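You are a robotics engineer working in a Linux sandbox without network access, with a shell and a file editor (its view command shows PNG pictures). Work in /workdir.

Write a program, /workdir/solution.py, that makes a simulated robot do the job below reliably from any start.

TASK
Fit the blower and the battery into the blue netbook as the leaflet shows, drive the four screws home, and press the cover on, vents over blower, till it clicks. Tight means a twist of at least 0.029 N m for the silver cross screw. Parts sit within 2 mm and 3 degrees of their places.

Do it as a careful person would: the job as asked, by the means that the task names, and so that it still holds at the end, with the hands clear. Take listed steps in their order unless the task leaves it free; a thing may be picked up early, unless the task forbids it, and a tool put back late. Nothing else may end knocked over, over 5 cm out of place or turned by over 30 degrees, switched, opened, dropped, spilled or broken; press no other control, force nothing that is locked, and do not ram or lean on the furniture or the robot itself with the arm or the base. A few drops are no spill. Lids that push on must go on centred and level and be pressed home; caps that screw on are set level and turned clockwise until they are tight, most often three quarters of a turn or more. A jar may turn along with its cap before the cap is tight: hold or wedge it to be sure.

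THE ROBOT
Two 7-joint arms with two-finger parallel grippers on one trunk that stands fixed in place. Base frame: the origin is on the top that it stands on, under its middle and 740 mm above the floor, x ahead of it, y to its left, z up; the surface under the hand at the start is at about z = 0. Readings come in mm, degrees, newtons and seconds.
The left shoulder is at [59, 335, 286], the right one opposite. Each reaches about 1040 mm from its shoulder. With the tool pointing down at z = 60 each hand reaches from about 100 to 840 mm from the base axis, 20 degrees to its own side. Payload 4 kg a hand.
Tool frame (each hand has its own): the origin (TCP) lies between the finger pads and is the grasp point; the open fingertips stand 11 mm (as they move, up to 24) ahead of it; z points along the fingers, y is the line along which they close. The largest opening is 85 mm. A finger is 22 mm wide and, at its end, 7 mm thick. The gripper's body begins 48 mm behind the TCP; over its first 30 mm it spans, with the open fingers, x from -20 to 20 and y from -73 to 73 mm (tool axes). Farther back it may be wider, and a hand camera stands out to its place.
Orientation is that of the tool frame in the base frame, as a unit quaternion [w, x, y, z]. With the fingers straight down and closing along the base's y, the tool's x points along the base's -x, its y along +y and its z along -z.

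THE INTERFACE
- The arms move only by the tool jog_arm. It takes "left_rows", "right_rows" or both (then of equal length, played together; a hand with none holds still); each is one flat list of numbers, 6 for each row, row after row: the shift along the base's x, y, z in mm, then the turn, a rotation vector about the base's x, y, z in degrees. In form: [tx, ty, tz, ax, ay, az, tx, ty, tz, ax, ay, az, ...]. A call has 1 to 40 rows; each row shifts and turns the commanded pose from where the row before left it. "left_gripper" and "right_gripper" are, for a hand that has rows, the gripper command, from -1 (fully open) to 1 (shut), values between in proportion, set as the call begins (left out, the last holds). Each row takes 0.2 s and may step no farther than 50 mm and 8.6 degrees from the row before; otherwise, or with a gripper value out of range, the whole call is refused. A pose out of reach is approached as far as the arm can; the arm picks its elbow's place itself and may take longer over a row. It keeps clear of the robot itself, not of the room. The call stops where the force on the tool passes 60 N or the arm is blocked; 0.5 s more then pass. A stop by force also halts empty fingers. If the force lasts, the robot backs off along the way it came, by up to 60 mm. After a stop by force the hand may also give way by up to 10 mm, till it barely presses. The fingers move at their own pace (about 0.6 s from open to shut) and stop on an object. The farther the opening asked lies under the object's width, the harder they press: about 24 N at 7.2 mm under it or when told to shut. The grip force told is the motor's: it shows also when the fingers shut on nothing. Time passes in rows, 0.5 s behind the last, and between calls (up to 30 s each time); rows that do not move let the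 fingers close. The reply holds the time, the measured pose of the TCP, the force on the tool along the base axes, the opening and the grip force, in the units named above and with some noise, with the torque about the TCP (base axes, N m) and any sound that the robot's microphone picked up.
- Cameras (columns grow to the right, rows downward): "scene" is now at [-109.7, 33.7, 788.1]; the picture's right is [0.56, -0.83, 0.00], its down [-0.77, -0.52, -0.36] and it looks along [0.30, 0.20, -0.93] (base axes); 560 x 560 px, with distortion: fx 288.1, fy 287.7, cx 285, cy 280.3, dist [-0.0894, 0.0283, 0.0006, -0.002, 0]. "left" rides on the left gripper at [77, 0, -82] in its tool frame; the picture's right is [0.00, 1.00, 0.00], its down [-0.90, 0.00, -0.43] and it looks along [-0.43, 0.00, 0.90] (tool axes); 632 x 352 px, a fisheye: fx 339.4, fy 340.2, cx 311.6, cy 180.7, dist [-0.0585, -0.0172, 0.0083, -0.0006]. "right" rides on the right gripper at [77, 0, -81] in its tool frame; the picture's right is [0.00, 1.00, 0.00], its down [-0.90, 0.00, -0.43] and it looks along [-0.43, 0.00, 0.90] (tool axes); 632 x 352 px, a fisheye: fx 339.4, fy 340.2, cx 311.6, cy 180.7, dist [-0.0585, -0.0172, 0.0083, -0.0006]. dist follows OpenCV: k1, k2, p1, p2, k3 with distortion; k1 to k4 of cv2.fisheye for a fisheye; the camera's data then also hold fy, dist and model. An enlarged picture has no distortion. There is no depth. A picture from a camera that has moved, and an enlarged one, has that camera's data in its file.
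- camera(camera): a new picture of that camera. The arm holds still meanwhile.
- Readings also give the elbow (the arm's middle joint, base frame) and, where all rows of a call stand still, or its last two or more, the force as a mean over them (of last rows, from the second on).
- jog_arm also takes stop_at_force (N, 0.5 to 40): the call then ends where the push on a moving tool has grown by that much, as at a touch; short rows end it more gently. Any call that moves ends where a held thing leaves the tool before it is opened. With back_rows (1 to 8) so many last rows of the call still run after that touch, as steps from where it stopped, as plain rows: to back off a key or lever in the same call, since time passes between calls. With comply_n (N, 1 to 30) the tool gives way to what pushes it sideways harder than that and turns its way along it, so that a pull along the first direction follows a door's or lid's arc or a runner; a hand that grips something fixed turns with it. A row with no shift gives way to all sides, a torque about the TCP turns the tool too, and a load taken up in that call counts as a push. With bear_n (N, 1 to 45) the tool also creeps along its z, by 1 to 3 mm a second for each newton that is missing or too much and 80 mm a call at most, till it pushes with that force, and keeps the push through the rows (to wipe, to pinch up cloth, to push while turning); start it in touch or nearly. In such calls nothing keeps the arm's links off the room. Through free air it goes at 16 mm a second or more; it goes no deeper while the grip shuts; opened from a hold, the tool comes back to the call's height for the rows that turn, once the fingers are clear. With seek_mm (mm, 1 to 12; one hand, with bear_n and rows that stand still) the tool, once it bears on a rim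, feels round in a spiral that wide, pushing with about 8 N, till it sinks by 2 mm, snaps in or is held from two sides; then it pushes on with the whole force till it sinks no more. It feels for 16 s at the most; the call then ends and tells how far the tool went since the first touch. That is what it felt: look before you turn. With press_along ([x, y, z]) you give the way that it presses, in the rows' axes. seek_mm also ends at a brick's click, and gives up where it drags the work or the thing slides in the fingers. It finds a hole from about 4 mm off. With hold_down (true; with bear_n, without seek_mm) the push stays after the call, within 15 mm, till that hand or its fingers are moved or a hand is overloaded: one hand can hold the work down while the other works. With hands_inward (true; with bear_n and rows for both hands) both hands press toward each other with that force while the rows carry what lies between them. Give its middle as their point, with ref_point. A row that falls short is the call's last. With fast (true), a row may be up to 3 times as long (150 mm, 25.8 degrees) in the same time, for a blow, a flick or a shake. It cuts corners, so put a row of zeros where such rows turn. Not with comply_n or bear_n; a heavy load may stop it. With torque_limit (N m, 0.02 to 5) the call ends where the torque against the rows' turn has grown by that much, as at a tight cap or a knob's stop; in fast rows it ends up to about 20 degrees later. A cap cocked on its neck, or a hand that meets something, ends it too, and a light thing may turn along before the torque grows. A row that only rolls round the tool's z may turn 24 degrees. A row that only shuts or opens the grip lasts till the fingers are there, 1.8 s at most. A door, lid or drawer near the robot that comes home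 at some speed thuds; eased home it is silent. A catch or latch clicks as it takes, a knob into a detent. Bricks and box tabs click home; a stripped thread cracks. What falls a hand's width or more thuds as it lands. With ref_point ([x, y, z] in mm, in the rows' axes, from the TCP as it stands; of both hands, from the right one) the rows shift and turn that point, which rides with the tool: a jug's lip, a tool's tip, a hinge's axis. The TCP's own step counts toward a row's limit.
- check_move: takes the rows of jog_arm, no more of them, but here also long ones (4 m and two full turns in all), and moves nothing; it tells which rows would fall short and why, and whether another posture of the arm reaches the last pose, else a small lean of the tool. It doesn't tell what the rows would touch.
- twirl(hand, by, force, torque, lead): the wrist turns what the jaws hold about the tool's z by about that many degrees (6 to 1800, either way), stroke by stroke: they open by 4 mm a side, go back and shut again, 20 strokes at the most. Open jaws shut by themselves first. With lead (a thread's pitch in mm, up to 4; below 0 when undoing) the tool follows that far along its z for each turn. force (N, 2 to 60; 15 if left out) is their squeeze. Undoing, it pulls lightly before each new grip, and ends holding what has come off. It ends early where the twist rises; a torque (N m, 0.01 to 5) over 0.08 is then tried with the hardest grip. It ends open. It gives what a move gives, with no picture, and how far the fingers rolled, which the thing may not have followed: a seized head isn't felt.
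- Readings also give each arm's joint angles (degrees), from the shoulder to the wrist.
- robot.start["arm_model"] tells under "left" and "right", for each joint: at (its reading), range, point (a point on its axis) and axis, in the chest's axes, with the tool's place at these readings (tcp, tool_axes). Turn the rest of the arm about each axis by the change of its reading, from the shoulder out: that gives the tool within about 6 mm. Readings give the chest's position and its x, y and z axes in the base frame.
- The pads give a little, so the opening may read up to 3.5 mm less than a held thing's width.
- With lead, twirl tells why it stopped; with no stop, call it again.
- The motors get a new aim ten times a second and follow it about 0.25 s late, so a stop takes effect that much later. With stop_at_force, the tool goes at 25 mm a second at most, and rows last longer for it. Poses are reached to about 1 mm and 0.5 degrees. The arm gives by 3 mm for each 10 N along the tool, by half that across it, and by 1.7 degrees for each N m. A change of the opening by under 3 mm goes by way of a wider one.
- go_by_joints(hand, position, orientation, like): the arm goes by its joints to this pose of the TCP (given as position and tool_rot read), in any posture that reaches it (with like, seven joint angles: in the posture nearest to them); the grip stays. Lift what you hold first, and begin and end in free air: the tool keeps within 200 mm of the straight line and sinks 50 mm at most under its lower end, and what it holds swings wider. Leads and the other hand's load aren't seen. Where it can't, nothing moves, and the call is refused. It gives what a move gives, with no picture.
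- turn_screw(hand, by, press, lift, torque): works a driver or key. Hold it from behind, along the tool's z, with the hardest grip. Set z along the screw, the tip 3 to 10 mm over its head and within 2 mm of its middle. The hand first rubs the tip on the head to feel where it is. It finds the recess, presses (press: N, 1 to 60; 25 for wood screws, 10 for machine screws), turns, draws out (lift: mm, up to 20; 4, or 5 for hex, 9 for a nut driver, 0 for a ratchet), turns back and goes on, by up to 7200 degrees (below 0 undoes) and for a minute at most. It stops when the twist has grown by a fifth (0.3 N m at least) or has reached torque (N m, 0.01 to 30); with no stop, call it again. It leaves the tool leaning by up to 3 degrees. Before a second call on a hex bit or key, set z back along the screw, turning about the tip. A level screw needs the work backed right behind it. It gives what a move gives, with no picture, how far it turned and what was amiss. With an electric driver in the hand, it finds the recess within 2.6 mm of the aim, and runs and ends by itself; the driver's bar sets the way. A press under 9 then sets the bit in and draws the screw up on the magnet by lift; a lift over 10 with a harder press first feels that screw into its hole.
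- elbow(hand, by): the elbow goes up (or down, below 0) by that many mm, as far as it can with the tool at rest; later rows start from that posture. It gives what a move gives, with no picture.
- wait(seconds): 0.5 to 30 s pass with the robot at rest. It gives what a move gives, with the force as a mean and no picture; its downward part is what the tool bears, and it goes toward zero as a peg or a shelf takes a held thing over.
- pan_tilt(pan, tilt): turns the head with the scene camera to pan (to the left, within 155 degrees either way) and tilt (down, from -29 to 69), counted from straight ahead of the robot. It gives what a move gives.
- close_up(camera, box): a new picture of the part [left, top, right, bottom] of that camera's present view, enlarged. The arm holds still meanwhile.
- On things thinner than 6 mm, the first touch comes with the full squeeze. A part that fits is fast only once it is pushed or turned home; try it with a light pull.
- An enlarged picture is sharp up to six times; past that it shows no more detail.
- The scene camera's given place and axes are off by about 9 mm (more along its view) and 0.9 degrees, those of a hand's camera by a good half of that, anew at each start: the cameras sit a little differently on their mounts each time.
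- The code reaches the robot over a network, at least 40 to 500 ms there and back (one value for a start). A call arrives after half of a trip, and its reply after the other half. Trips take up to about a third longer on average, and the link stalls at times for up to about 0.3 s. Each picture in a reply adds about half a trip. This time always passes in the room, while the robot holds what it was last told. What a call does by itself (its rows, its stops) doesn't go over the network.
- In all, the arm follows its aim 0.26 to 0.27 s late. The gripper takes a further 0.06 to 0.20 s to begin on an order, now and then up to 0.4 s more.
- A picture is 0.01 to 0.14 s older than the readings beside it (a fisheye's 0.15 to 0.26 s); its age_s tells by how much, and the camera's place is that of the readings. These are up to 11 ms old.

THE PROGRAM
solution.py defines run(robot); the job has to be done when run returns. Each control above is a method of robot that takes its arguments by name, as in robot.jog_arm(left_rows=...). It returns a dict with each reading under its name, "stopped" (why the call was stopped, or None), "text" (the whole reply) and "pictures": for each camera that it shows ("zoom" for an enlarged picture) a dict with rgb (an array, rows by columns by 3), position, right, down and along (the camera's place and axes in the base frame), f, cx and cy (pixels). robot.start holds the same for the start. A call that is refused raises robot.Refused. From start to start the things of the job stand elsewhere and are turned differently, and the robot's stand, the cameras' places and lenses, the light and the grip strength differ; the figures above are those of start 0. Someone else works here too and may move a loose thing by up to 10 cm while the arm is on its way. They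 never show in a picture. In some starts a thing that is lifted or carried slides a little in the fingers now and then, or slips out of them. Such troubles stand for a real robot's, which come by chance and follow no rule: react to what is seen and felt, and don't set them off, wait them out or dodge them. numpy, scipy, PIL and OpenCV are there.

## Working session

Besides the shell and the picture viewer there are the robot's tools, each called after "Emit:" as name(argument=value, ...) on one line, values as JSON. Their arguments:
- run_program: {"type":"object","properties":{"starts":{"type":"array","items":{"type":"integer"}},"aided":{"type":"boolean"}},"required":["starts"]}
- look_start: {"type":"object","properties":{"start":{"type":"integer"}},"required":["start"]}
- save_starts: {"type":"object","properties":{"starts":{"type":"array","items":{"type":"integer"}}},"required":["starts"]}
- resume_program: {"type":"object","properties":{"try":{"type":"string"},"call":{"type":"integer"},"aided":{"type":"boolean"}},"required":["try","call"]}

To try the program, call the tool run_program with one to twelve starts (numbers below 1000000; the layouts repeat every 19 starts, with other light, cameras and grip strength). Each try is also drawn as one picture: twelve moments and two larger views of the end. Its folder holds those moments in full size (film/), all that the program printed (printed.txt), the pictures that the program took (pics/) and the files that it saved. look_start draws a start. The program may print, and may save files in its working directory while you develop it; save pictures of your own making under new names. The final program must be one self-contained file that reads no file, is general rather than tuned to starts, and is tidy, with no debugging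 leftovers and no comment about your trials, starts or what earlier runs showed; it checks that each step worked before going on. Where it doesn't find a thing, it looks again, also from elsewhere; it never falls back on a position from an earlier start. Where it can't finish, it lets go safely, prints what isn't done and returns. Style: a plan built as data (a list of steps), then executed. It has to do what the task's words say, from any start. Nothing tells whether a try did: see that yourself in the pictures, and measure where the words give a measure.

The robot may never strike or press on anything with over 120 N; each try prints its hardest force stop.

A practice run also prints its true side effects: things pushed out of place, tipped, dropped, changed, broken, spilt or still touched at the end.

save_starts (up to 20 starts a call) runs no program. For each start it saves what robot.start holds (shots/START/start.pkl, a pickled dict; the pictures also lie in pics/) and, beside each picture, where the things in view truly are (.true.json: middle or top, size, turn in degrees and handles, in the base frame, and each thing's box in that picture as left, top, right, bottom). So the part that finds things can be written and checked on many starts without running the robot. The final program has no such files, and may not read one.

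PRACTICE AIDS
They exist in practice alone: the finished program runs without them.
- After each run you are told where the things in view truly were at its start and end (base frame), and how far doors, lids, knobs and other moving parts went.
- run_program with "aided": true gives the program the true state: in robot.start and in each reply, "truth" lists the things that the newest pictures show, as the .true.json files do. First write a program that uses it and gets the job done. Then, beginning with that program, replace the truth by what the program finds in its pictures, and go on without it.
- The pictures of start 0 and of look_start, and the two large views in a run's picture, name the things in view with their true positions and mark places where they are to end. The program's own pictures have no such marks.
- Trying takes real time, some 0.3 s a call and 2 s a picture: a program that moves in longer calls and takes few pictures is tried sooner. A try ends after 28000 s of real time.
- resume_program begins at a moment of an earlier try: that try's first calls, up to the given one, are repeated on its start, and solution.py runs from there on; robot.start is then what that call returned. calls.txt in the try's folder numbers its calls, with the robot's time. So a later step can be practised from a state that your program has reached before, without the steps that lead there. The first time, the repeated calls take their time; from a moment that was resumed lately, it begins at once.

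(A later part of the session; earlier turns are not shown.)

```bash
cd /workdir; wc -l src/*.py dev/*.py; cat src/a_geometry.py src/b_models.py
```

```text
   66 src/a_geometry.py
  137 src/b_models.py
  191 src/c_vision.py
  134 src/e_arms.py
  249 src/f_motion.py
    2 dev/am3.py
   49 dev/base.py
    9 dev/data.py
   19 dev/e1.py
   20 dev/e10.py
   25 dev/e11.py
   15 dev/e12.py
   12 dev/e13.py
   12 dev/e14.py
   24 dev/e15.py
   14 dev/e16.py
   26 dev/e17.py
   42 dev/e18.py
   25 dev/e2.py
   15 dev/e3.py
   48 dev/e4.py
   31 dev/e5.py
   19 dev/e6.py
   18 dev/e7.py
   20 dev/e8.py
   57 dev/e9.py
   28 dev/hooks.py
   85 dev/kin.py
    8 dev/lm.py
   19 dev/mock.py
   13 dev/pm.py
   30 dev/refine.py
   19 dev/s1.py
   42 dev/t1.py
   33 dev/t2.py
   30 dev/t3.py
   10 dev/t4.py
    9 dev/t5.py
   10 dev/t6.py
    9 dev/t7.py
   13 dev/t8.py
   41 dev/v.py
   50 dev/x1.py
 1728 total
import itertools
from collections import namedtuple

import cv2
import numpy as np
from scipy.optimize import least_squares
from scipy.spatial.transform import Rotation


class Trouble(Exception):
    """Something that a step cannot put right by itself."""


# ---------------------------------------------------------------- frames

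def frame(shift=(0, 0, 0), turn=(0, 0, 0)):
    """A 4 x 4 pose from a shift and a rotation vector."""
    pose = np.eye(4)
    pose[:3, :3] = cv2.Rodrigues(np.radians(np.array(turn, float)))[0]
    pose[:3, 3] = shift
    return pose


def flat(x=0.0, y=0.0, z=0.0, yaw=0.0):
    return frame((x, y, z), (0, 0, yaw))


def apply(pose, points):
    return np.asarray(points, float) @ pose[:3, :3].T + pose[:3, 3]


def inverse(pose):
    return np.linalg.inv(pose)


def turn_of(pose):
    return np.degrees(Rotation.from_matrix(pose[:3, :3]).as_rotvec())


def yaw_of(pose):
    return np.degrees(np.arctan2(pose[1, 0], pose[0, 0]))


def tilt_of(pose):
    return np.degrees(np.arccos(np.clip(pose[2, 2], -1, 1)))


def apart(a, b):
    """The level distance between two poses."""
    return np.hypot(*(a - b)[:2, 3])


def length(vectors):
    return np.linalg.norm(vectors, axis=-1)


def unit(vectors):
    return vectors / np.maximum(length(vectors), 1e-9)[..., None]


def corners(*spans):
    return np.array(list(itertools.product(*spans)), float)


DOWN = frame(turn=(0, 180, 0))


# ---------------------------------------------------------------- what the things look like

def disc(u, v, radius, start=0, end=360):
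    angles = np.radians(np.arange(start, end + 1e-6, 15))
    return np.stack([u + radius * np.cos(angles), v + radius * np.sin(angles)], 1)


def rect(u0, u1, v0, v1, radius=0):
    centres = ((u1 - radius, v1 - radius), (u0 + radius, v1 - radius),
               (u0 + radius, v0 + radius), (u1 - radius, v0 + radius))
    return np.vstack([disc(u, v, radius, 90 * i, 90 * i + 90) for i, (u, v) in enumerate(centres)])


def around(u, v, half):
    return rect(u - half, u + half, v - half, v + half)


# How a part stands out from what lies round it, as weights on red, green and blue.
LIGHTER, BLUER, GREENER = np.array([[.58, .58, .58], [-.75, -.2, .95], [-.5, 1, -.5]])
DARKER, WARMER, ANYHOW = -LIGHTER, -BLUER, np.zeros(3)
MAT, BLUE, BLACK = (95, 120, 100), (40, 75, 130), (45, 45, 47)
GREY, SILVER, WHITE = (125, 125, 130), (155, 155, 162), (205, 205, 205)
COPPER, BRASS, GREEN = (160, 95, 55), (170, 135, 50), (35, 145, 55)

# A part is an outline at the height `top`; a solid one reaches down to `bottom`.
Part = namedtuple("Part", "outline top colour contrast bottom", defaults=(None, None))


class Model:
    """A thing as painted parts (to find it) and as points on their edges (to measure it)."""

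    def __init__(self, parts, level, spacing, round_=False):
        self.parts, self.level, self.round = parts, level, round_
        outlines = np.vstack([part.outline for part in parts])
        self.radius = length(outlines).max()
        self.grain = self.radius / 400
        self.rasters = [self.raster(part.outline) for part in parts]
        rows = []
        for index, part in enumerate(parts):
            if part.contrast is None:
                continue
            ring = np.vstack([part.outline, part.outline[:1]])
            run = np.r_[0, np.cumsum(length(np.diff(ring, axis=0)))]
            count = max(6, int(run[-1] / spacing))
            stations = (np.arange(count) + 0.5) * run[-1] / count
            before, points, after = (np.stack([np.interp(stations + ds, run, ring[:, i]) for i in (0, 1)], 1)
                                     for ds in (-0.4, 0, 0.4))
            for point, (du, dv), straight in zip(points, unit(after - before), length(after - before) > 0.78):
                if straight:
                    bottom = part.top if part.bottom is None else part.bottom
                    rows.append([*point, part.top, dv, -du, 0, bottom, index, *part.contrast])
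        rows = np.array(rows)
        self.points, self.normals, self.bottoms = rows[:, :3], rows[:, 3:6], rows[:, 6]
        self.owners, self.contrasts = rows[:, 7].astype(int), rows[:, 8:]

    def raster(self, outline):
        image = np.zeros((803, 803), np.uint8)
        return cv2.fillPoly(image, [np.round(outline / self.grain + 401).astype(np.int32)], 1) > 0

    def edges(self, eye):
        """The edge points as seen from `eye` (in the thing's axes), and which of them show."""
        points = self.points.copy()
        facing = np.sum(self.normals * (eye - points), 1) > 0
        points[facing, 2] = self.bottoms[facing]
        rays = eye - points
        shown = np.full(len(points), eye[2] > points[:, 2].max())
        outside = points + 0.5 * self.normals
        for index, (part, raster) in enumerate(zip(self.parts, self.rasters)):
            if part.bottom is None:
                continue
            for height in np.linspace(part.bottom, part.top, 3):
                rise = np.maximum(height - points[:, 2], 0)
                crossing = outside + rays * (rise / np.maximum(rays[:, 2], 1))[:, None]
                column, row = np.clip(np.round(crossing[:, :2] / self.grain + 401), 0, 802).astype(int).T
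                shown &= ~(raster[row, column] & (self.owners < index) & (part.top > points[:, 2] + 0.05))
        return points, shown

    def painted(self, yaw, scale):
        """The thing from above, `scale` mm a pixel, and the pixels that belong to it or its edge."""
        half, fine = int(self.radius / scale) + 4, 3
        size = (2 * half + 1) * fine
        image, mask = np.full((size, size, 3), MAT, np.uint8), np.zeros((size, size), np.uint8)
        for part in self.parts:
            outline = part.outline @ flat(yaw=yaw)[:2, :2].T * fine / scale + (size - 1) / 2
            cv2.fillPoly(image, [np.round(outline).astype(np.int32)], part.colour)
            cv2.fillPoly(mask, [np.round(outline).astype(np.int32)], 1)
        image = cv2.resize(image, (2 * half + 1,) * 2, interpolation=cv2.INTER_AREA)
        return image, cv2.dilate(mask[1::fine, 1::fine], np.ones((5, 5), np.uint8))


HOLES = ((-107, -60), (-60, -17), (60, -17), (107, -60))
TABS = [(u, v + 50) for u, v in HOLES]
TAB_TOP = 8.2

NETBOOK = Model([
    Part(rect(-139.9, 139.9, -94.9, 94.9, 6), 24, BLUE, BLUER, 4.5),
    Part(rect(-137.8, 137.8, -92.8, 92.8, 4), 23.6, BLACK, WARMER),
    Part(rect(-133, 133, -89, 89), 10, GREY),
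    Part(rect(-40, 133, 4, 88), 12.6, BLUE, BLUER),
    Part(rect(-110, -58, 75, 90), 20, COPPER),
    Part(rect(12, 44, 36, 68), 14.8, SILVER, LIGHTER),
    Part(rect(66, 88, 30, 74), 15, MAT),
    Part(rect(68.9, 85.1, 35.9, 62.1), 15.6, WHITE, LIGHTER),
    Part(rect(19.9, 40.1, 4.9, 11.1), 15.6, WHITE, LIGHTER),
    *[Part(rect(119.9, 135.1, v - 7.1, v + 7.1), 18.1, WHITE, LIGHTER) for v in (18, 42, 66)],
    *[Part(rect(u - 9, u + 9, -88, -29), 18, BLACK) for u in (-125, 125)],
    *[Part(disc(u, v, 4.2), 16.4, BRASS, WARMER) for u, v in HOLES],
], level=16, spacing=5)

BLOWER = Model([
    Part(rect(24, 35.5, -4, 6), 5, BLACK, DARKER, 3.5),
    Part(rect(-35.5, -16, -24, -14), 5, BLACK, DARKER, 3.5),
    Part(disc(30, 1, 2), 5, MAT),
    Part(disc(-30, -19, 2), 5, MAT),
    Part(np.vstack([disc(0, -3, 24.5, 180, 360), [[24.5, 27.5], [-24.5, 27.5]]]), 8, SILVER, ANYHOW, 0),
    Part(disc(0, -3, 17.3), 8, (70, 70, 72), DARKER),
    Part(disc(0, -3, 6.8), 8, WHITE, LIGHTER),
], level=8, spacing=2)

BATTERY = Model([
    *[Part(around(u, v, 7), TAB_TOP, BLACK, DARKER, 6.6) for u, v in TABS],
    *[Part(disc(u, v, 2.65), TAB_TOP, MAT, LIGHTER) for u, v in TABS],
    Part(rect(20.5, 39.5, 26, 34), 7, WHITE),
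    Part(rect(-100, 100, -26, 26), 10, BLACK, DARKER, 0),
    Part(rect(58, 95, -3.5, 19), 10, WHITE, LIGHTER),
], level=10, spacing=3)

STRIPS = (73.5, -66)
COVER = Model([
    Part(rect(-140, 140, -95, 95, 8), 5, BLUE, BLUER, 3),
    *[Part(rect(u - 1.35, u + 1.35, v - 6.45, v + 6.45), 5, BLACK, DARKER)
      for u in np.linspace(-111, -59, 11) for v in (24, 40, 56)],
    Part(rect(-22, 60, -33, -4), 5, (45, 70, 110)),
    *[Part(rect(-110, 110, v - 5, v + 5, 2), 13, BLACK, WARMER, 5) for v in STRIPS],
], level=6, spacing=5)
```

```bash
cd /workdir; cat src/c_vision.py
```

```text
# ---------------------------------------------------------------- pictures

class View:
    """An enlarged picture. `mount` is the shared correction of its camera's given place and axes."""

    def __init__(self, picture, carrier, mount):
        self.rgb = picture["rgb"].astype(np.float32)
        self.f, self.centre = picture["f"], np.array([picture["cx"], picture["cy"]])
        self.carrier, self.mount, self.aim = carrier, mount, np.eye(4)
        self.aim[:3, :3] = carrier[:3, :3].T @ axes_of(picture)
        self.clear = (self.rgb.sum(-1) > 0).astype(np.uint8)
        self.clear[:2] = self.clear[-2:] = self.clear[:, :2] = self.clear[:, -2:] = 0

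    @property
    def camera(self):
        return self.carrier @ frame(self.mount[:3], self.mount[3:]) @ self.aim

    def pixels(self, points):
        local = apply(inverse(self.camera), points)
        return self.centre + self.f * local[..., :2] / np.maximum(local[..., 2:], 1e-3)

    def ground(self, pixels, height):
        """Where the rays through these pixels meet the level plane at `height`."""
        camera, offsets = self.camera, (np.asarray(pixels, float) - self.centre) / self.f
        rays = offsets @ camera[:3, :2].T + camera[:3, 2]
        return camera[:3, 3] + rays * (height - camera[2, 3]) / np.minimum(rays[..., 2:], -0.05)

    def sample(self, points):
        """The colours at a grid of points, and where they are not hidden."""
        pixels = np.clip(self.pixels(points), -9, 9999).astype(np.float32)
        return (cv2.remap(self.rgb, pixels, None, cv2.INTER_LINEAR),
                cv2.remap(self.clear, pixels, None, cv2.INTER_NEAREST) > 0)

    def hide(self, points):
        """Mark the convex body with these corners as part of the robot."""
        ahead = apply(inverse(self.camera), points)[:, 2] > 5
        if ahead.sum() > 2:
            hull = cv2.convexHull(np.clip(self.pixels(points[ahead]), -2e4, 2e4).astype(np.int32))
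            cv2.fillConvexPoly(self.clear, hull, 0)


def axes_of(picture):
    left, _, right = np.linalg.svd(np.stack([picture["right"], picture["down"], picture["along"]], 1))
    return left @ right


class Chart:
    """Pictures laid flat on a level plane. Columns run along x, rows along y."""

    def __init__(self, views, low, high, height, scale):
        self.low, self.scale = np.array(low[:2], float), scale
        xs, ys = (np.arange(low[i], high[i], scale) for i in (0, 1))
        self.rgb = np.zeros((len(ys), len(xs), 3), np.float32)
        sharpness = np.zeros(self.rgb.shape[:2], np.float32)
        for view in views:
            reach = view.ground(corners(*[(0, len(view.rgb))] * 2), height)[:, :2]
            (c0, r0), (c1, r1) = np.maximum(self.cell([reach.min(0), reach.max(0)]), 0).astype(int)
            grid = np.stack(np.broadcast_arrays(xs[c0:c1], ys[r0:r1, None], height), -1)
            if not grid.size:
                continue
            detail = view.f / length(grid - view.camera[:3, 3])
            sharp, view.rgb = view.rgb, cv2.GaussianBlur(view.rgb, (0, 0), max(0.3, 0.4 * scale * detail.mean()))
            colours, clear = view.sample(grid)
            view.rgb = sharp
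            better = clear & (detail > sharpness[r0:r1, c0:c1])
            self.rgb[r0:r1, c0:c1][better] = colours[better]
            sharpness[r0:r1, c0:c1][better] = detail[better]
        self.seen = sharpness > 0

    def cell(self, points):
        return (np.asarray(points, float)[..., :2] - self.low) / self.scale

    def place(self, cells):
        return self.low + np.asarray(cells, float) * self.scale


def shades(rgb):
    """Brightness and two colour differences; light and colour cast only add to them."""
    red, green, blue = np.moveaxis(np.log(np.asarray(rgb, np.float32) + 10), -1, 0)
    return np.stack([(red + green + blue) / 3, blue - red, green - (red + blue) / 2], -1)


def peaks(score, spacing, count, least):
    """The highest separate peaks of a picture, as (column, row, value)."""
    score, found = score.copy(), []
    while len(found) < count and score.max() > least:
        row, column = np.unravel_index(score.argmax(), score.shape)
        found.append((column, row, score[row, column]))
        cv2.circle(score, (int(column), int(row)), int(spacing), float(least), -1)
    return found


def likely_poses(model, views, low, high, base=0.0, count=4):
    """Level poses, within a rectangle of the table, at which the pictures resemble the model."""
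    scale = model.radius / 32
    margin = (int(model.radius / scale) + 4) * scale
    chart = Chart(views, np.subtract(low, margin), np.add(high, margin + scale), base + model.level, scale)
    if not chart.seen.any():
        return []
    image = shades(chart.rgb)
    image[~chart.seen] = np.median(image[chart.seen], 0)
    image = cv2.GaussianBlur(image - image.mean((0, 1)), (0, 0), 0.8)
    found = []
    for yaw in np.arange(0, 1 if model.round else 360, 6):
        paint, mask = model.painted(yaw, scale)
        mask = (mask / mask.sum()).astype(np.float32)
        paint = cv2.GaussianBlur(shades(paint), (0, 0), 0.8)
        paint -= np.einsum("ij,ijk->k", mask, paint)
        power = np.einsum("ij,ijk->", mask, paint ** 2)
        inner = np.s_[len(mask) // 2:-(len(mask) // 2), len(mask) // 2:-(len(mask) // 2)]
        spread = (cv2.filter2D((image ** 2).sum(-1), -1, mask) - (cv2.filter2D(image, -1, mask) ** 2).sum(-1))[inner]
        score = cv2.matchTemplate(image, paint * mask[..., None], cv2.TM_CCORR)
        score /= np.sqrt(power * (np.maximum(spread, 0) + 0.1 * power))
        found += [(value, flat(*(chart.place((column, row)) + margin), base, yaw))
                  for column, row, value in peaks(score, 16, 2, 0.25)]
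    best = []
    for _, pose in sorted(found, key=lambda entry: -entry[0]):
        if all(apart(pose, other) > model.radius / 4 or pose[:2, 0] @ other[:2, 0] < 0.9 for other in best):
            best.append(pose)
    return best[:count]


Match = namedtuple("Match", "view points pixels across found offsets")
Fit = namedtuple("Fit", "pose score shown")


def match_edges(model, pose, view, reach):
    """For each edge point that shows, the strongest fitting edge within `reach` mm across it."""
    eye = view.camera[:3, 3]
    points, shown = model.edges(apply(inverse(pose), eye))
    places, normals = apply(pose, points), model.normals @ pose[:3, :3].T
    tangents = np.cross(pose[:3, 2], normals)
    pixel = np.median(length(places - eye)) / view.f
    step = max(pixel * 0.7, reach / 12)
    count = int(np.ceil(max(reach, 2 * pixel) / step))
    offsets = np.arange(-count - 3, count + 4) * step
    lines = places[:, None] + offsets[:, None] * normals[:, None]
    samples = [view.sample(lines + side * step * tangents[:, None]) for side in (-1.5, 0, 1.5)]
    shown &= samples[1][1].all(1)
    colours = sum(sample[0] for sample in samples) / 3
    inward = cv2.filter2D(colours, -1, np.array([[0.5, 1, 0, -1, -0.5]]))[:, 2:-2]
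    strength = np.where(model.contrasts.any(1)[:, None], np.sum(inward * model.contrasts[:, None], -1), length(inward))
    strength /= colours.mean((1, 2))[:, None] + 30
    middle, inner = strength[:, 1:-1], offsets[3:-3]
    ridges = (middle >= strength[:, :-2]) & (middle >= strength[:, 2:]) & (middle > 0.07)
    best = np.argmax(ridges * np.minimum(middle, 0.6) * np.exp(-(inner / inner[-1]) ** 2), 1)
    rows = np.arange(len(best))
    a, b, c = (strength[rows, best + i] for i in range(3))
    offset = inner[best] + step * np.clip(0.5 * (c - a) / np.maximum(2 * b - a - c, 1e-6), -1, 1)
    edge = places + offset[:, None] * normals
    pixels = view.pixels(edge)
    across = unit(view.pixels(edge + tangents) - pixels)[:, ::-1] * (1, -1) * (length(edge - eye) / view.f)[:, None]
    slack = max(0.45, 1.2 * pixel)
    return Match(view, points[shown], pixels[shown], across[shown], ridges[rows, best][shown], offset[shown] / slack)


LEVEL = (10, 10, 0, 0, 0, 10)
LOOSE = (10, 10, 6, 4, 4, 10)


def measure(model, views, pose, reach, play=LEVEL, pivot=None, mount=None, mount_play=(6, 6, 6, .6, .6, .6)):
    """Fit the model's edges to the pictures.

    `play` is how far the pose may be off along and about the axes of `pivot`. With `mount`,
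    that camera's correction is fitted too. The score is the share of edge points that agree.
    """
    pivot = pose if pivot is None else pivot
    rest, play = inverse(pivot) @ pose, np.array(play, float)

    def posed(values):
        if mount is not None:
            mount[:] = values[6:] * mount_play
        return pivot @ frame(values[:3] * play[:3], values[3:6] * play[3:]) @ rest

    def errors(values):
        trial = posed(values)
        misses = np.concatenate([np.sum((m.view.pixels(apply(trial, m.points)) - m.pixels) * m.across, 1)[m.found]
                                 for m in matches]) / width
        return np.r_[misses / np.sqrt(1 + np.abs(misses)) / (1 + misses ** 2 / 16) ** 0.25, 0.7 * values]

    values = np.zeros(6) if mount is None else np.r_[np.zeros(6), mount / mount_play]
    for reach in np.geomspace(max(reach, 1), 0.8, 5):
        matches = [match_edges(model, posed(values), view, reach) for view in views]
        width = reach / 3
        values = least_squares(errors, values, method="lm", diff_step=None, xtol=1e-4, max_nfev=120).x
    pose = posed(values)
    matches = [match_edges(model, pose, view, 0.8) for view in views]
    agree = np.concatenate([m.found & (np.abs(m.offsets) < 1) for m in matches])
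    return Fit(pose, agree.sum() / (len(agree) + 4), len(agree) / len(model.points) / len(views))
```

```bash
cd /workdir; cat src/e_arms.py
```

```text
# ---------------------------------------------------------------- the robot's body

Box = namedtuple("Box", "pose half")


def box(pose, *spans):
    spans = np.array(spans, float)
    return Box(pose @ frame(spans.mean(1)), (spans[:, 1] - spans[:, 0]) / 2)


def box_corners(block):
    return apply(block.pose, corners(*[(-half, half) for half in block.half]))


def box_distance(block, points):
    excess = np.abs(apply(inverse(block.pose), points)) - block.half
    return length(np.maximum(excess, 0)) + np.minimum(excess.max(-1), 0)


TRUNK = [box(flat(yaw=yaw), (-47, 47), (-28, 28), (0, 70)) for yaw in (0, 45, 90, 135)] + [
    box(flat(), (-70, 66), (-28, 28), (70, 112)),
    box(frame(turn=(0, -10.7, 0)), (-25, 25), (-25, 25), (100, 800)),
    box(flat(-150, 0, 830), (-90, 90), (-90, 90), (-90, 90))]
PARKED = (0, -25, 0, 45, 0, 60)
FINGER_BALLS = 10


def fingertips(opening):
    """How far the fingertips stand ahead of the TCP."""
    return np.sqrt(57.15 ** 2 - (opening / 2 - 5.4) ** 2) - 32.5


def hand_balls(opening):
    """Balls (x, y, z, radius) in tool axes that fill the hand, the fingers' ends first."""
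    tip, y = fingertips(opening), opening / 2
    side = np.array([(-6, y + 3, tip - 5, 5), (6, y + 3, tip - 5, 5), (-4, y + 6, tip - 14, 7), (4, y + 6, tip - 14, 7),
                     (0, y + 7, tip - 26, 11), (0, y + 11, tip - 42, 16), (0, y + 13, tip - 62, 21),
                     (0, y / 2 + 24, -62, 25), (50, 20, -155, 32)])
    middle = [(85, 0, -92, 27), (-40, 0, -92, 26)] + [(0, 0, z, 43) for z in range(-88, -300, -42)]
    return np.vstack([np.stack([side, side * (1, -1, 1, 1)], 1).reshape(-1, 4), middle])


def hand_outline(opening):
    """Corners of the blocks of the hand that its own camera sees."""
    tip, y = fingertips(opening), opening / 2
    side = [corners((-11.5, 11.5), (y - 0.3, y + 8), (tip - 40, tip + 0.7)),
            corners((-8, 8), (y, y + 17), (tip - 40, tip - 5)),
            corners((-20, 20), (y - 4, y + 30), (tip - 62, tip - 38)),
            np.vstack([corners((-20, 20), (y - 6, y + 34), (tip - 58,)), corners((-20, 20), (4, 75), (-60,))])]
    return side + [block * (1, -1, 1) for block in side] + [corners((-32, 30), (-70, 70), (-72, -50))]


def spin(angles, axis):
    return Rotation.from_rotvec(np.multiply.outer(angles, np.eye(3)[axis])).as_matrix()


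class Linkage:
    """An arm as a chain of z and y joints. Postures are rows of seven joint angles."""

    def __init__(self, model, chest):
        points, axes = np.array(model["point"]) + chest, unit(np.array(model["axis"]))
        tcp, self.tool = np.array(model["tcp"]) + chest, np.array(model["tool_axes"]).T
        for joint in reversed(range(7)):
            undo = Rotation.from_rotvec(-np.radians(model["at"][joint]) * axes[joint]).as_matrix()
            points[joint + 1:] = (points[joint + 1:] - points[joint]) @ undo.T + points[joint]
            axes[joint + 1:] = axes[joint + 1:] @ undo.T
            tcp, self.tool = undo @ (tcp - points[joint]) + points[joint], undo @ self.tool
        self.limits, self.signs = np.array(model["range"], float), np.sign(axes.sum(1))
        self.foot, self.shoulder = points[0], np.r_[points[0, :2], points[1, 2]]
        self.upper, self.fore, self.hand = np.diff([*points[1::2, 2], tcp[2]])

    def forward(self, postures):
        """Elbows, wrists and tool poses."""
        angles = np.radians(np.atleast_2d(postures)) * self.signs
        turns = list(itertools.accumulate((spin(angles[:, j], 2 - j % 2) for j in range(7)), np.matmul))
        elbows = self.shoulder + self.upper * turns[1][..., 2]
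        wrists = elbows + self.fore * turns[3][..., 2]
        poses = np.tile(np.eye(4), (len(angles), 1, 1))
        poses[:, :3, :3], poses[:, :3, 3] = turns[6] @ self.tool, wrists + self.hand * turns[6][..., 2]
        return elbows, wrists, poses

    def solve(self, poses, swivels):
        """Elbow-up postures for these poses, with the third joint at `swivels`, and the degrees to spare."""
        poses = np.reshape(poses, (-1, 4, 4))
        x, y, z = (poses[:, :3, 3] - self.hand * poses[:, :3, 2] - self.shoulder).T
        cosine = (x * x + y * y + z * z - self.upper ** 2 - self.fore ** 2) / (2 * self.upper * self.fore)
        bend, swivel = np.arccos(np.clip(cosine, -1, 1)), np.radians(swivels) * self.signs[2] + 0 * x
        out, aside = self.fore * np.sin(bend) * np.array([np.cos(swivel), np.sin(swivel)])
        ahead = np.sqrt(np.maximum(x * x + y * y - aside ** 2, 0))
        first = [np.arctan2(y, x) - np.arctan2(aside, ahead),
                 np.arctan2(ahead, z) - np.arctan2(out, self.upper + self.fore * np.cos(bend)), swivel, bend]
        forearm = spin(first[0], 2) @ spin(first[1], 1) @ spin(swivel, 2) @ spin(bend, 1)
        rest = forearm.transpose(0, 2, 1) @ poses[:, :3, :3] @ self.tool.T
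        way = np.where(rest[:, 0, 2] < 0, -1, 1)
        last = [np.arctan2(way * rest[:, 1, 2], way * rest[:, 0, 2]), way * np.arccos(np.clip(rest[:, 2, 2], -1, 1)),
                np.arctan2(way * rest[:, 2, 1], -way * rest[:, 2, 0])]
        postures = (np.degrees(np.stack(first + last, 1)) * self.signs + 180) % 360 - 180
        spare = np.minimum(postures - self.limits[:, 0], self.limits[:, 1] - postures)
        spare[:, 3] = np.minimum(4 * spare[:, 3], postures[:, 3] - 8)
        return postures, np.where(ahead > 0, spare.min(1), -99)

    def allows(self, postures):
        return bool(np.all((postures >= self.limits[:, 0] - 1) & (postures <= self.limits[:, 1] + 1)))

    def raised(self, posture, height):
        """The posture with the tool lifted to `height`, and drawn in where the arm is too short for that."""
        _, (wrist,), (pose,) = self.forward(posture)
        lift = height - pose[2, 3]
        if lift < 5:
            return posture
        reach = wrist + (0, 0, lift) - self.shoulder
        most = np.sqrt(max((self.upper + self.fore - 12) ** 2 - reach[2] ** 2, 0))
        inward = reach[:2] * min(0, most / length(reach[:2]) - 1)
        (lifted,), (spare,) = self.solve(flat(*inward, lift) @ pose, posture[2])
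        return lifted if spare > 0 and np.abs(lifted - posture).max() < 120 else posture

    def balls(self, postures, tool_balls):
        """Centres and radii of balls that fill the arm: five for the upper arm, five for the forearm, the rest."""
        elbows, wrists, poses = self.forward(postures)
        shares = np.linspace(0.2, 1, 5)[:, None]
        return (np.concatenate([self.shoulder + shares * (elbows - self.shoulder)[:, None],
                                elbows[:, None] + shares * (wrists - elbows)[:, None],
                                tool_balls[:, :3] @ poses[:, :3, :3].transpose(0, 2, 1) + poses[:, None, :3, 3]], 1),
                np.r_[[52] * 5, [47] * 5, tool_balls[:, 3]])

    def post(self):
        """Centres and radii of balls that fill the arm's fixed part."""
        return np.linspace(self.foot + (0, 0, 22), self.shoulder, 4), np.full(4, 51.0)


def ball_gaps(centres, radii, others, other_radii):
    return (length(centres[:, :, None] - others) - radii[:, None] - other_radii).min((1, 2))
```

```bash
cd /workdir; cat src/f_motion.py
```

```text
# ---------------------------------------------------------------- cameras and hands

class Slipped(Trouble):
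    """The held thing has left the fingers."""


class Link:
    """The robot with its newest readings."""

    def __init__(self, robot):
        self.robot, self.now, self.heard = robot, robot.start, ""

    def call(self, control, **arguments):
        plain = {name: value.ravel().tolist() if isinstance(value, (np.ndarray, np.generic)) and np.ndim(value)
                 else value for name, value in arguments.items()}
        try:
            reply = getattr(self.robot, control)(**plain)
        except self.robot.Refused as refusal:
            raise Trouble(f"{control} was refused: {refusal}") from None
        if "left_position" in reply:
            self.now = reply
        self.heard += " ".join(line for line in reply["text"].splitlines() if "heard" in line)
        return reply


class Camera:
    """Takes enlarged pictures of chosen places and marks where the robot hides the view."""

    def __init__(self, link, name, hands):
        self.link, self.name, self.hands = link, name, hands
        self.lens, self.mount = link.robot.start["pictures"][name], np.zeros(6)
        self.carrier, self.aim = None, np.eye(4)

    def look(self, point, radius):
        """A picture of everything within `radius` of the point, or None if the camera doesn't face it."""
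        lens, (rows, columns) = self.lens, self.lens["rgb"].shape[:2]
        x, y, z = apply(inverse(self.carrier @ frame(self.mount[:3], self.mount[3:]) @ self.aim), point)
        bearing, width = np.arctan2(np.hypot(x, y), z), np.arctan2(radius, length(np.array([x, y, z])))
        angles = np.clip([bearing, bearing + width, bearing - width], -1.2, 1.2)
        spread = angles if lens["model"] == "fisheye" else np.tan(np.clip(angles, -1, 1))
        spread = lens["f"] * spread * (1 + lens["dist"][0] * spread ** 2 + lens["dist"][1] * spread ** 4)
        column, row = np.array([lens["cx"], lens["cy"]]) + spread[0] * unit(np.array([x, y]))
        wide = max((spread[1] - spread[2]) / 2, columns / 12)
        if not (-wide / 2 < column < columns + wide / 2 and -wide / 2 < row < rows + wide / 2):
            return None
        wide = min(wide, columns / 2 - 2)
        column, row = np.clip(column, wide, columns - 1 - wide), np.clip(row, 10, rows - 11)
        high = min(wide, row, rows - 1 - row)
        reply = self.link.call("close_up", camera=self.name,
                               box=np.round([column - wide, row - high, column + wide, row + high]).astype(int))
        view = View(reply["pictures"]["zoom"], self.carrier, self.mount)
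        self.mark_robot(view)
        return view

    def mark_robot(self, view):
        directions = unit(corners(*[(-1, 0, 1)] * 3)) * 1.12
        for block in TRUNK[:5]:
            view.hide(box_corners(block))
        for low, high in itertools.pairwise(np.linspace(-1, 1, 9) * TRUNK[5].half[2]):
            view.hide(apply(TRUNK[5].pose, corners((-22, 22), (-22, 22), (low, high))))
        for hand in self.hands.values():
            for centre, radius in zip(*hand.body(with_hand=hand.side != self.name)):
                view.hide(centre + (radius + 4) * directions)
            if hand.side == self.name:
                for block in hand_outline(hand.opening):
                    view.hide(apply(hand.pose, block))


class Head(Camera):
    def face(self, pan, tilt):
        self.link.call("pan_tilt", pan=pan, tilt=tilt)
        picture = self.link.call("camera", camera="scene")["pictures"]["scene"]
        self.carrier = frame(picture["position"])
        self.carrier[:3, :3] = axes_of(picture)


Stance = namedtuple("Stance", "pose posture score")
SWIVELS = (0, -25, 25, -50, 50)
UNFIT = -1000.0
DETOURS = np.array([[15, 0, 0, 0, 0, 0, 0], [0, 10, 0, -20, 0, 10, 0], [0, 0, 20, 0, 0, 0, 0], [0, 0, 0, 0, 0, 0, 50]])


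class Hand(Camera):
    """An arm, its gripper and its camera. `room` maps names to the boxes that it must keep clear of."""

    def __init__(self, link, side, hands, room):
        super().__init__(link, side, hands)
        self.side, self.room, self.calibrated = side, room, False
        self.linkage = Linkage(link.now["arm_model"][side], np.array(link.now["chest position"]))
        self.eye = frame(apply(inverse(self.pose), self.lens["position"]))
        self.aim[:3, :3] = self.pose[:3, :3].T @ axes_of(self.lens)
        self.load, self.still = np.zeros((0, 4)), False

    def reading(self, name):
        return np.array(self.link.now[f"{self.side}_{name}"], float)

    @property
    def pose(self):
        pose = frame(self.reading("position"))
        pose[:3, :3] = Rotation.from_quat(np.roll(self.reading("tool_rot"), -1)).as_matrix()
        return pose

    @property
    def posture(self):
        return self.reading("joint angles")

    @property
    def opening(self):
        return float(self.reading("opening"))

    def look(self, point, radius):
        if not self.still:
            self.link.call("wait", seconds=0.5)
        self.carrier, self.still = self.pose @ self.eye, True
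        return super().look(point, radius)

    def body(self, with_hand=True):
        (centres,), radii = self.linkage.balls(self.posture, hand_balls(self.opening))
        post, post_radii = self.linkage.post()
        count = len(radii) if with_hand else 10
        return np.vstack([post, centres[:count]]), np.r_[post_radii, radii[:count]]

    # -- planning

    def clearance(self, postures, opening, load, touching=()):
        """The least gap to anything in each posture. The fingers' ends and the load may meet `touching`."""
        own = hand_balls(opening)
        centres, radii = self.linkage.balls(postures, np.vstack([own, load]))
        rest = np.r_[:10, 10 + FINGER_BALLS:10 + len(own)]
        gaps = [ball_gaps(centres[:, 7:], radii[7:], *self.linkage.post()),
                ball_gaps(centres[:, 10:], radii[10:], centres[:, None, :3], radii[:3])]
        gaps += [ball_gaps(centres, radii, *hand.body()) - 15 for hand in self.hands.values() if hand is not self]
        for name, blocks in self.room.items():
            tested = rest if name in touching else slice(None)
            gaps += [(box_distance(block, centres[:, tested]) - radii[tested]).min(1) for block in blocks]
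        return np.min(gaps, 0)

    def stances(self, poses, opening, load=np.zeros((0, 4)), touching=(), rise=0.0, rolls=(0,), near=None):
        """For each pose, the best posture and how good it is, there and `rise` higher.

        `rolls` are turns of the tool about its axis that must be possible too; the elbow swings with them.
        """
        poses = np.reshape(poses, (-1, 4, 4))
        best = [Stance(pose, None, UNFIT) for pose in poses]
        for swivel in SWIVELS:
            postures, spare = self.linkage.solve(poses, swivel)
            alive = np.flatnonzero([room > 2 and stance.score < 30 for room, stance in zip(spare, best)])
            gap = np.full(len(poses), 25.0)
            for lift, roll in itertools.product({0.0, rise}, rolls):
                if len(alive):
                    swing = -0.8 * roll * self.linkage.signs[2]
                    tried, room = self.linkage.solve(flat(z=lift) @ poses[alive] @ flat(yaw=roll), swivel + swing)
                    spare[alive] = np.minimum(spare[alive], room - 99 * (np.abs(tried - postures[alive])[:, 6] > 120))
                    gap[alive] = np.minimum(gap[alive], self.clearance(tried, opening, load, touching))
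                    alive = alive[(spare[alive] > 2) & (gap[alive] > -3)]
            way = np.abs(postures - (self.posture if near is None else near)).max(1)
            scores = gap + 2 * np.minimum(gap - 6, 0) + np.minimum(spare, 12) - 0.08 * abs(swivel) - 0.02 * way
            for i in alive:
                if scores[i] > best[i].score:
                    best[i] = Stance(poses[i], postures[i], scores[i])
        return best

    def stance(self, poses, opening, costs=0.0, **demands):
        """The best of these poses after their costs."""
        options = self.stances(poses, opening, **demands)
        scores = np.array([option.score for option in options]) - costs
        return options[scores.argmax()]._replace(score=scores.max())

    def route(self, goal):
        """Postures that lead to `goal` clear of everything, as low as that can be done."""
        start, rng = self.posture, np.random.default_rng(0)
        wanted = min(20, self.clearance([start, goal], self.opening, self.load).min() - 1.5)

        def margin(path):
            steps = [np.linspace(a, b, int(np.abs(b - a).max() / 2) + 2) for a, b in itertools.pairwise(path)]
            return self.clearance(np.vstack(steps), self.opening, self.load).min()

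        lowest = self.linkage.forward([start, goal])[2][:, 2, 3].min()
        paths = [[start, self.linkage.raised(start, lowest + lift), self.linkage.raised(goal, lowest + lift), goal]
                 for lift in (0, 25, 50, 85, 130, 180, 250, 350, 450)]
        detours = ([*path[:2], (path[1] + path[2]) / 2 + rng.normal(size=4) @ DETOURS, *path[2:]]
                   for path in paths[1:7] * 40)
        best, most = None, -np.inf
        for path in itertools.chain(paths, detours):
            gap = margin(path) if self.linkage.allows(path) else -np.inf
            if gap >= wanted:
                return path
            if gap > most:
                best, most = path, gap
        if most < min(wanted - 5, 0):
            raise Trouble(f"the {self.side} arm has no free way")
        return best

    # -- moving

    def command(self, control, **arguments):
        self.still = False
        reply = self.link.call(control, **arguments)
        if len(self.load) and ("left the tool" in (reply["stopped"] or "") or self.opening < 2.5):
            self.load = self.load[:0]
            raise Slipped("the held thing slipped out of the fingers")
        return reply

    def hop(self, pose, posture):
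        quaternion = np.roll(Rotation.from_matrix(pose[:3, :3]).as_quat(), 1)
        reply = self.command("go_by_joints", hand=self.side, position=pose[:3, 3], orientation=quaternion,
                             like=np.array(posture, float))
        if reply["stopped"] and length(self.pose[:3, 3] - pose[:3, 3]) > 3:
            raise Trouble(f"the {self.side} arm was stopped: {reply['stopped']}")

    def follow(self, path):
        for a, b in itertools.pairwise(path):
            if np.abs(b - a).max() > 0.01:
                for posture in np.linspace(a, b, int(np.abs(b - a)[:6].max() / 45) + 2)[1:]:
                    yield posture

    def travel(self, stance):
        *between, last = [*self.follow(self.route(stance.posture))] or [stance.posture]
        for posture in between:
            self.hop(self.linkage.forward(posture)[2][0], posture)
        self.hop(stance.pose, last)

    def nudge(self, pose, swivel=None):
        """A short, straight and exact move."""
        (posture,), _ = self.linkage.solve(pose, self.posture[2] if swivel is None else swivel)
        self.hop(pose, posture)

    def jog(self, rows, **options):
        return self.command("jog_arm", **{self.side + "_rows": np.array(rows, float)}, **options)

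    def lift(self, height):
        self.nudge(flat(z=height) @ self.pose)

    def touch(self, depth, force, step=1.0):
        """Go down by `depth` at most, till something is met. True if it was."""
        count = min(40, int(np.ceil(depth / step)))
        return bool(self.jog([[0, 0, -depth / count, 0, 0, 0]] * count, stop_at_force=force)["stopped"])

    def fingers(self, opening):
        if opening > 0:
            self.load = self.load[:0]
        self.jog([0] * 6, **{self.side + "_gripper": float(np.clip(1 - opening / 42.6, -1, 1))})

    def park(self):
        posture = np.r_[PARKED, self.posture[6]]
        if np.abs(posture - self.posture).max() > 12:
            self.travel(Stance(self.linkage.forward(posture)[2][0], posture, 0))
```

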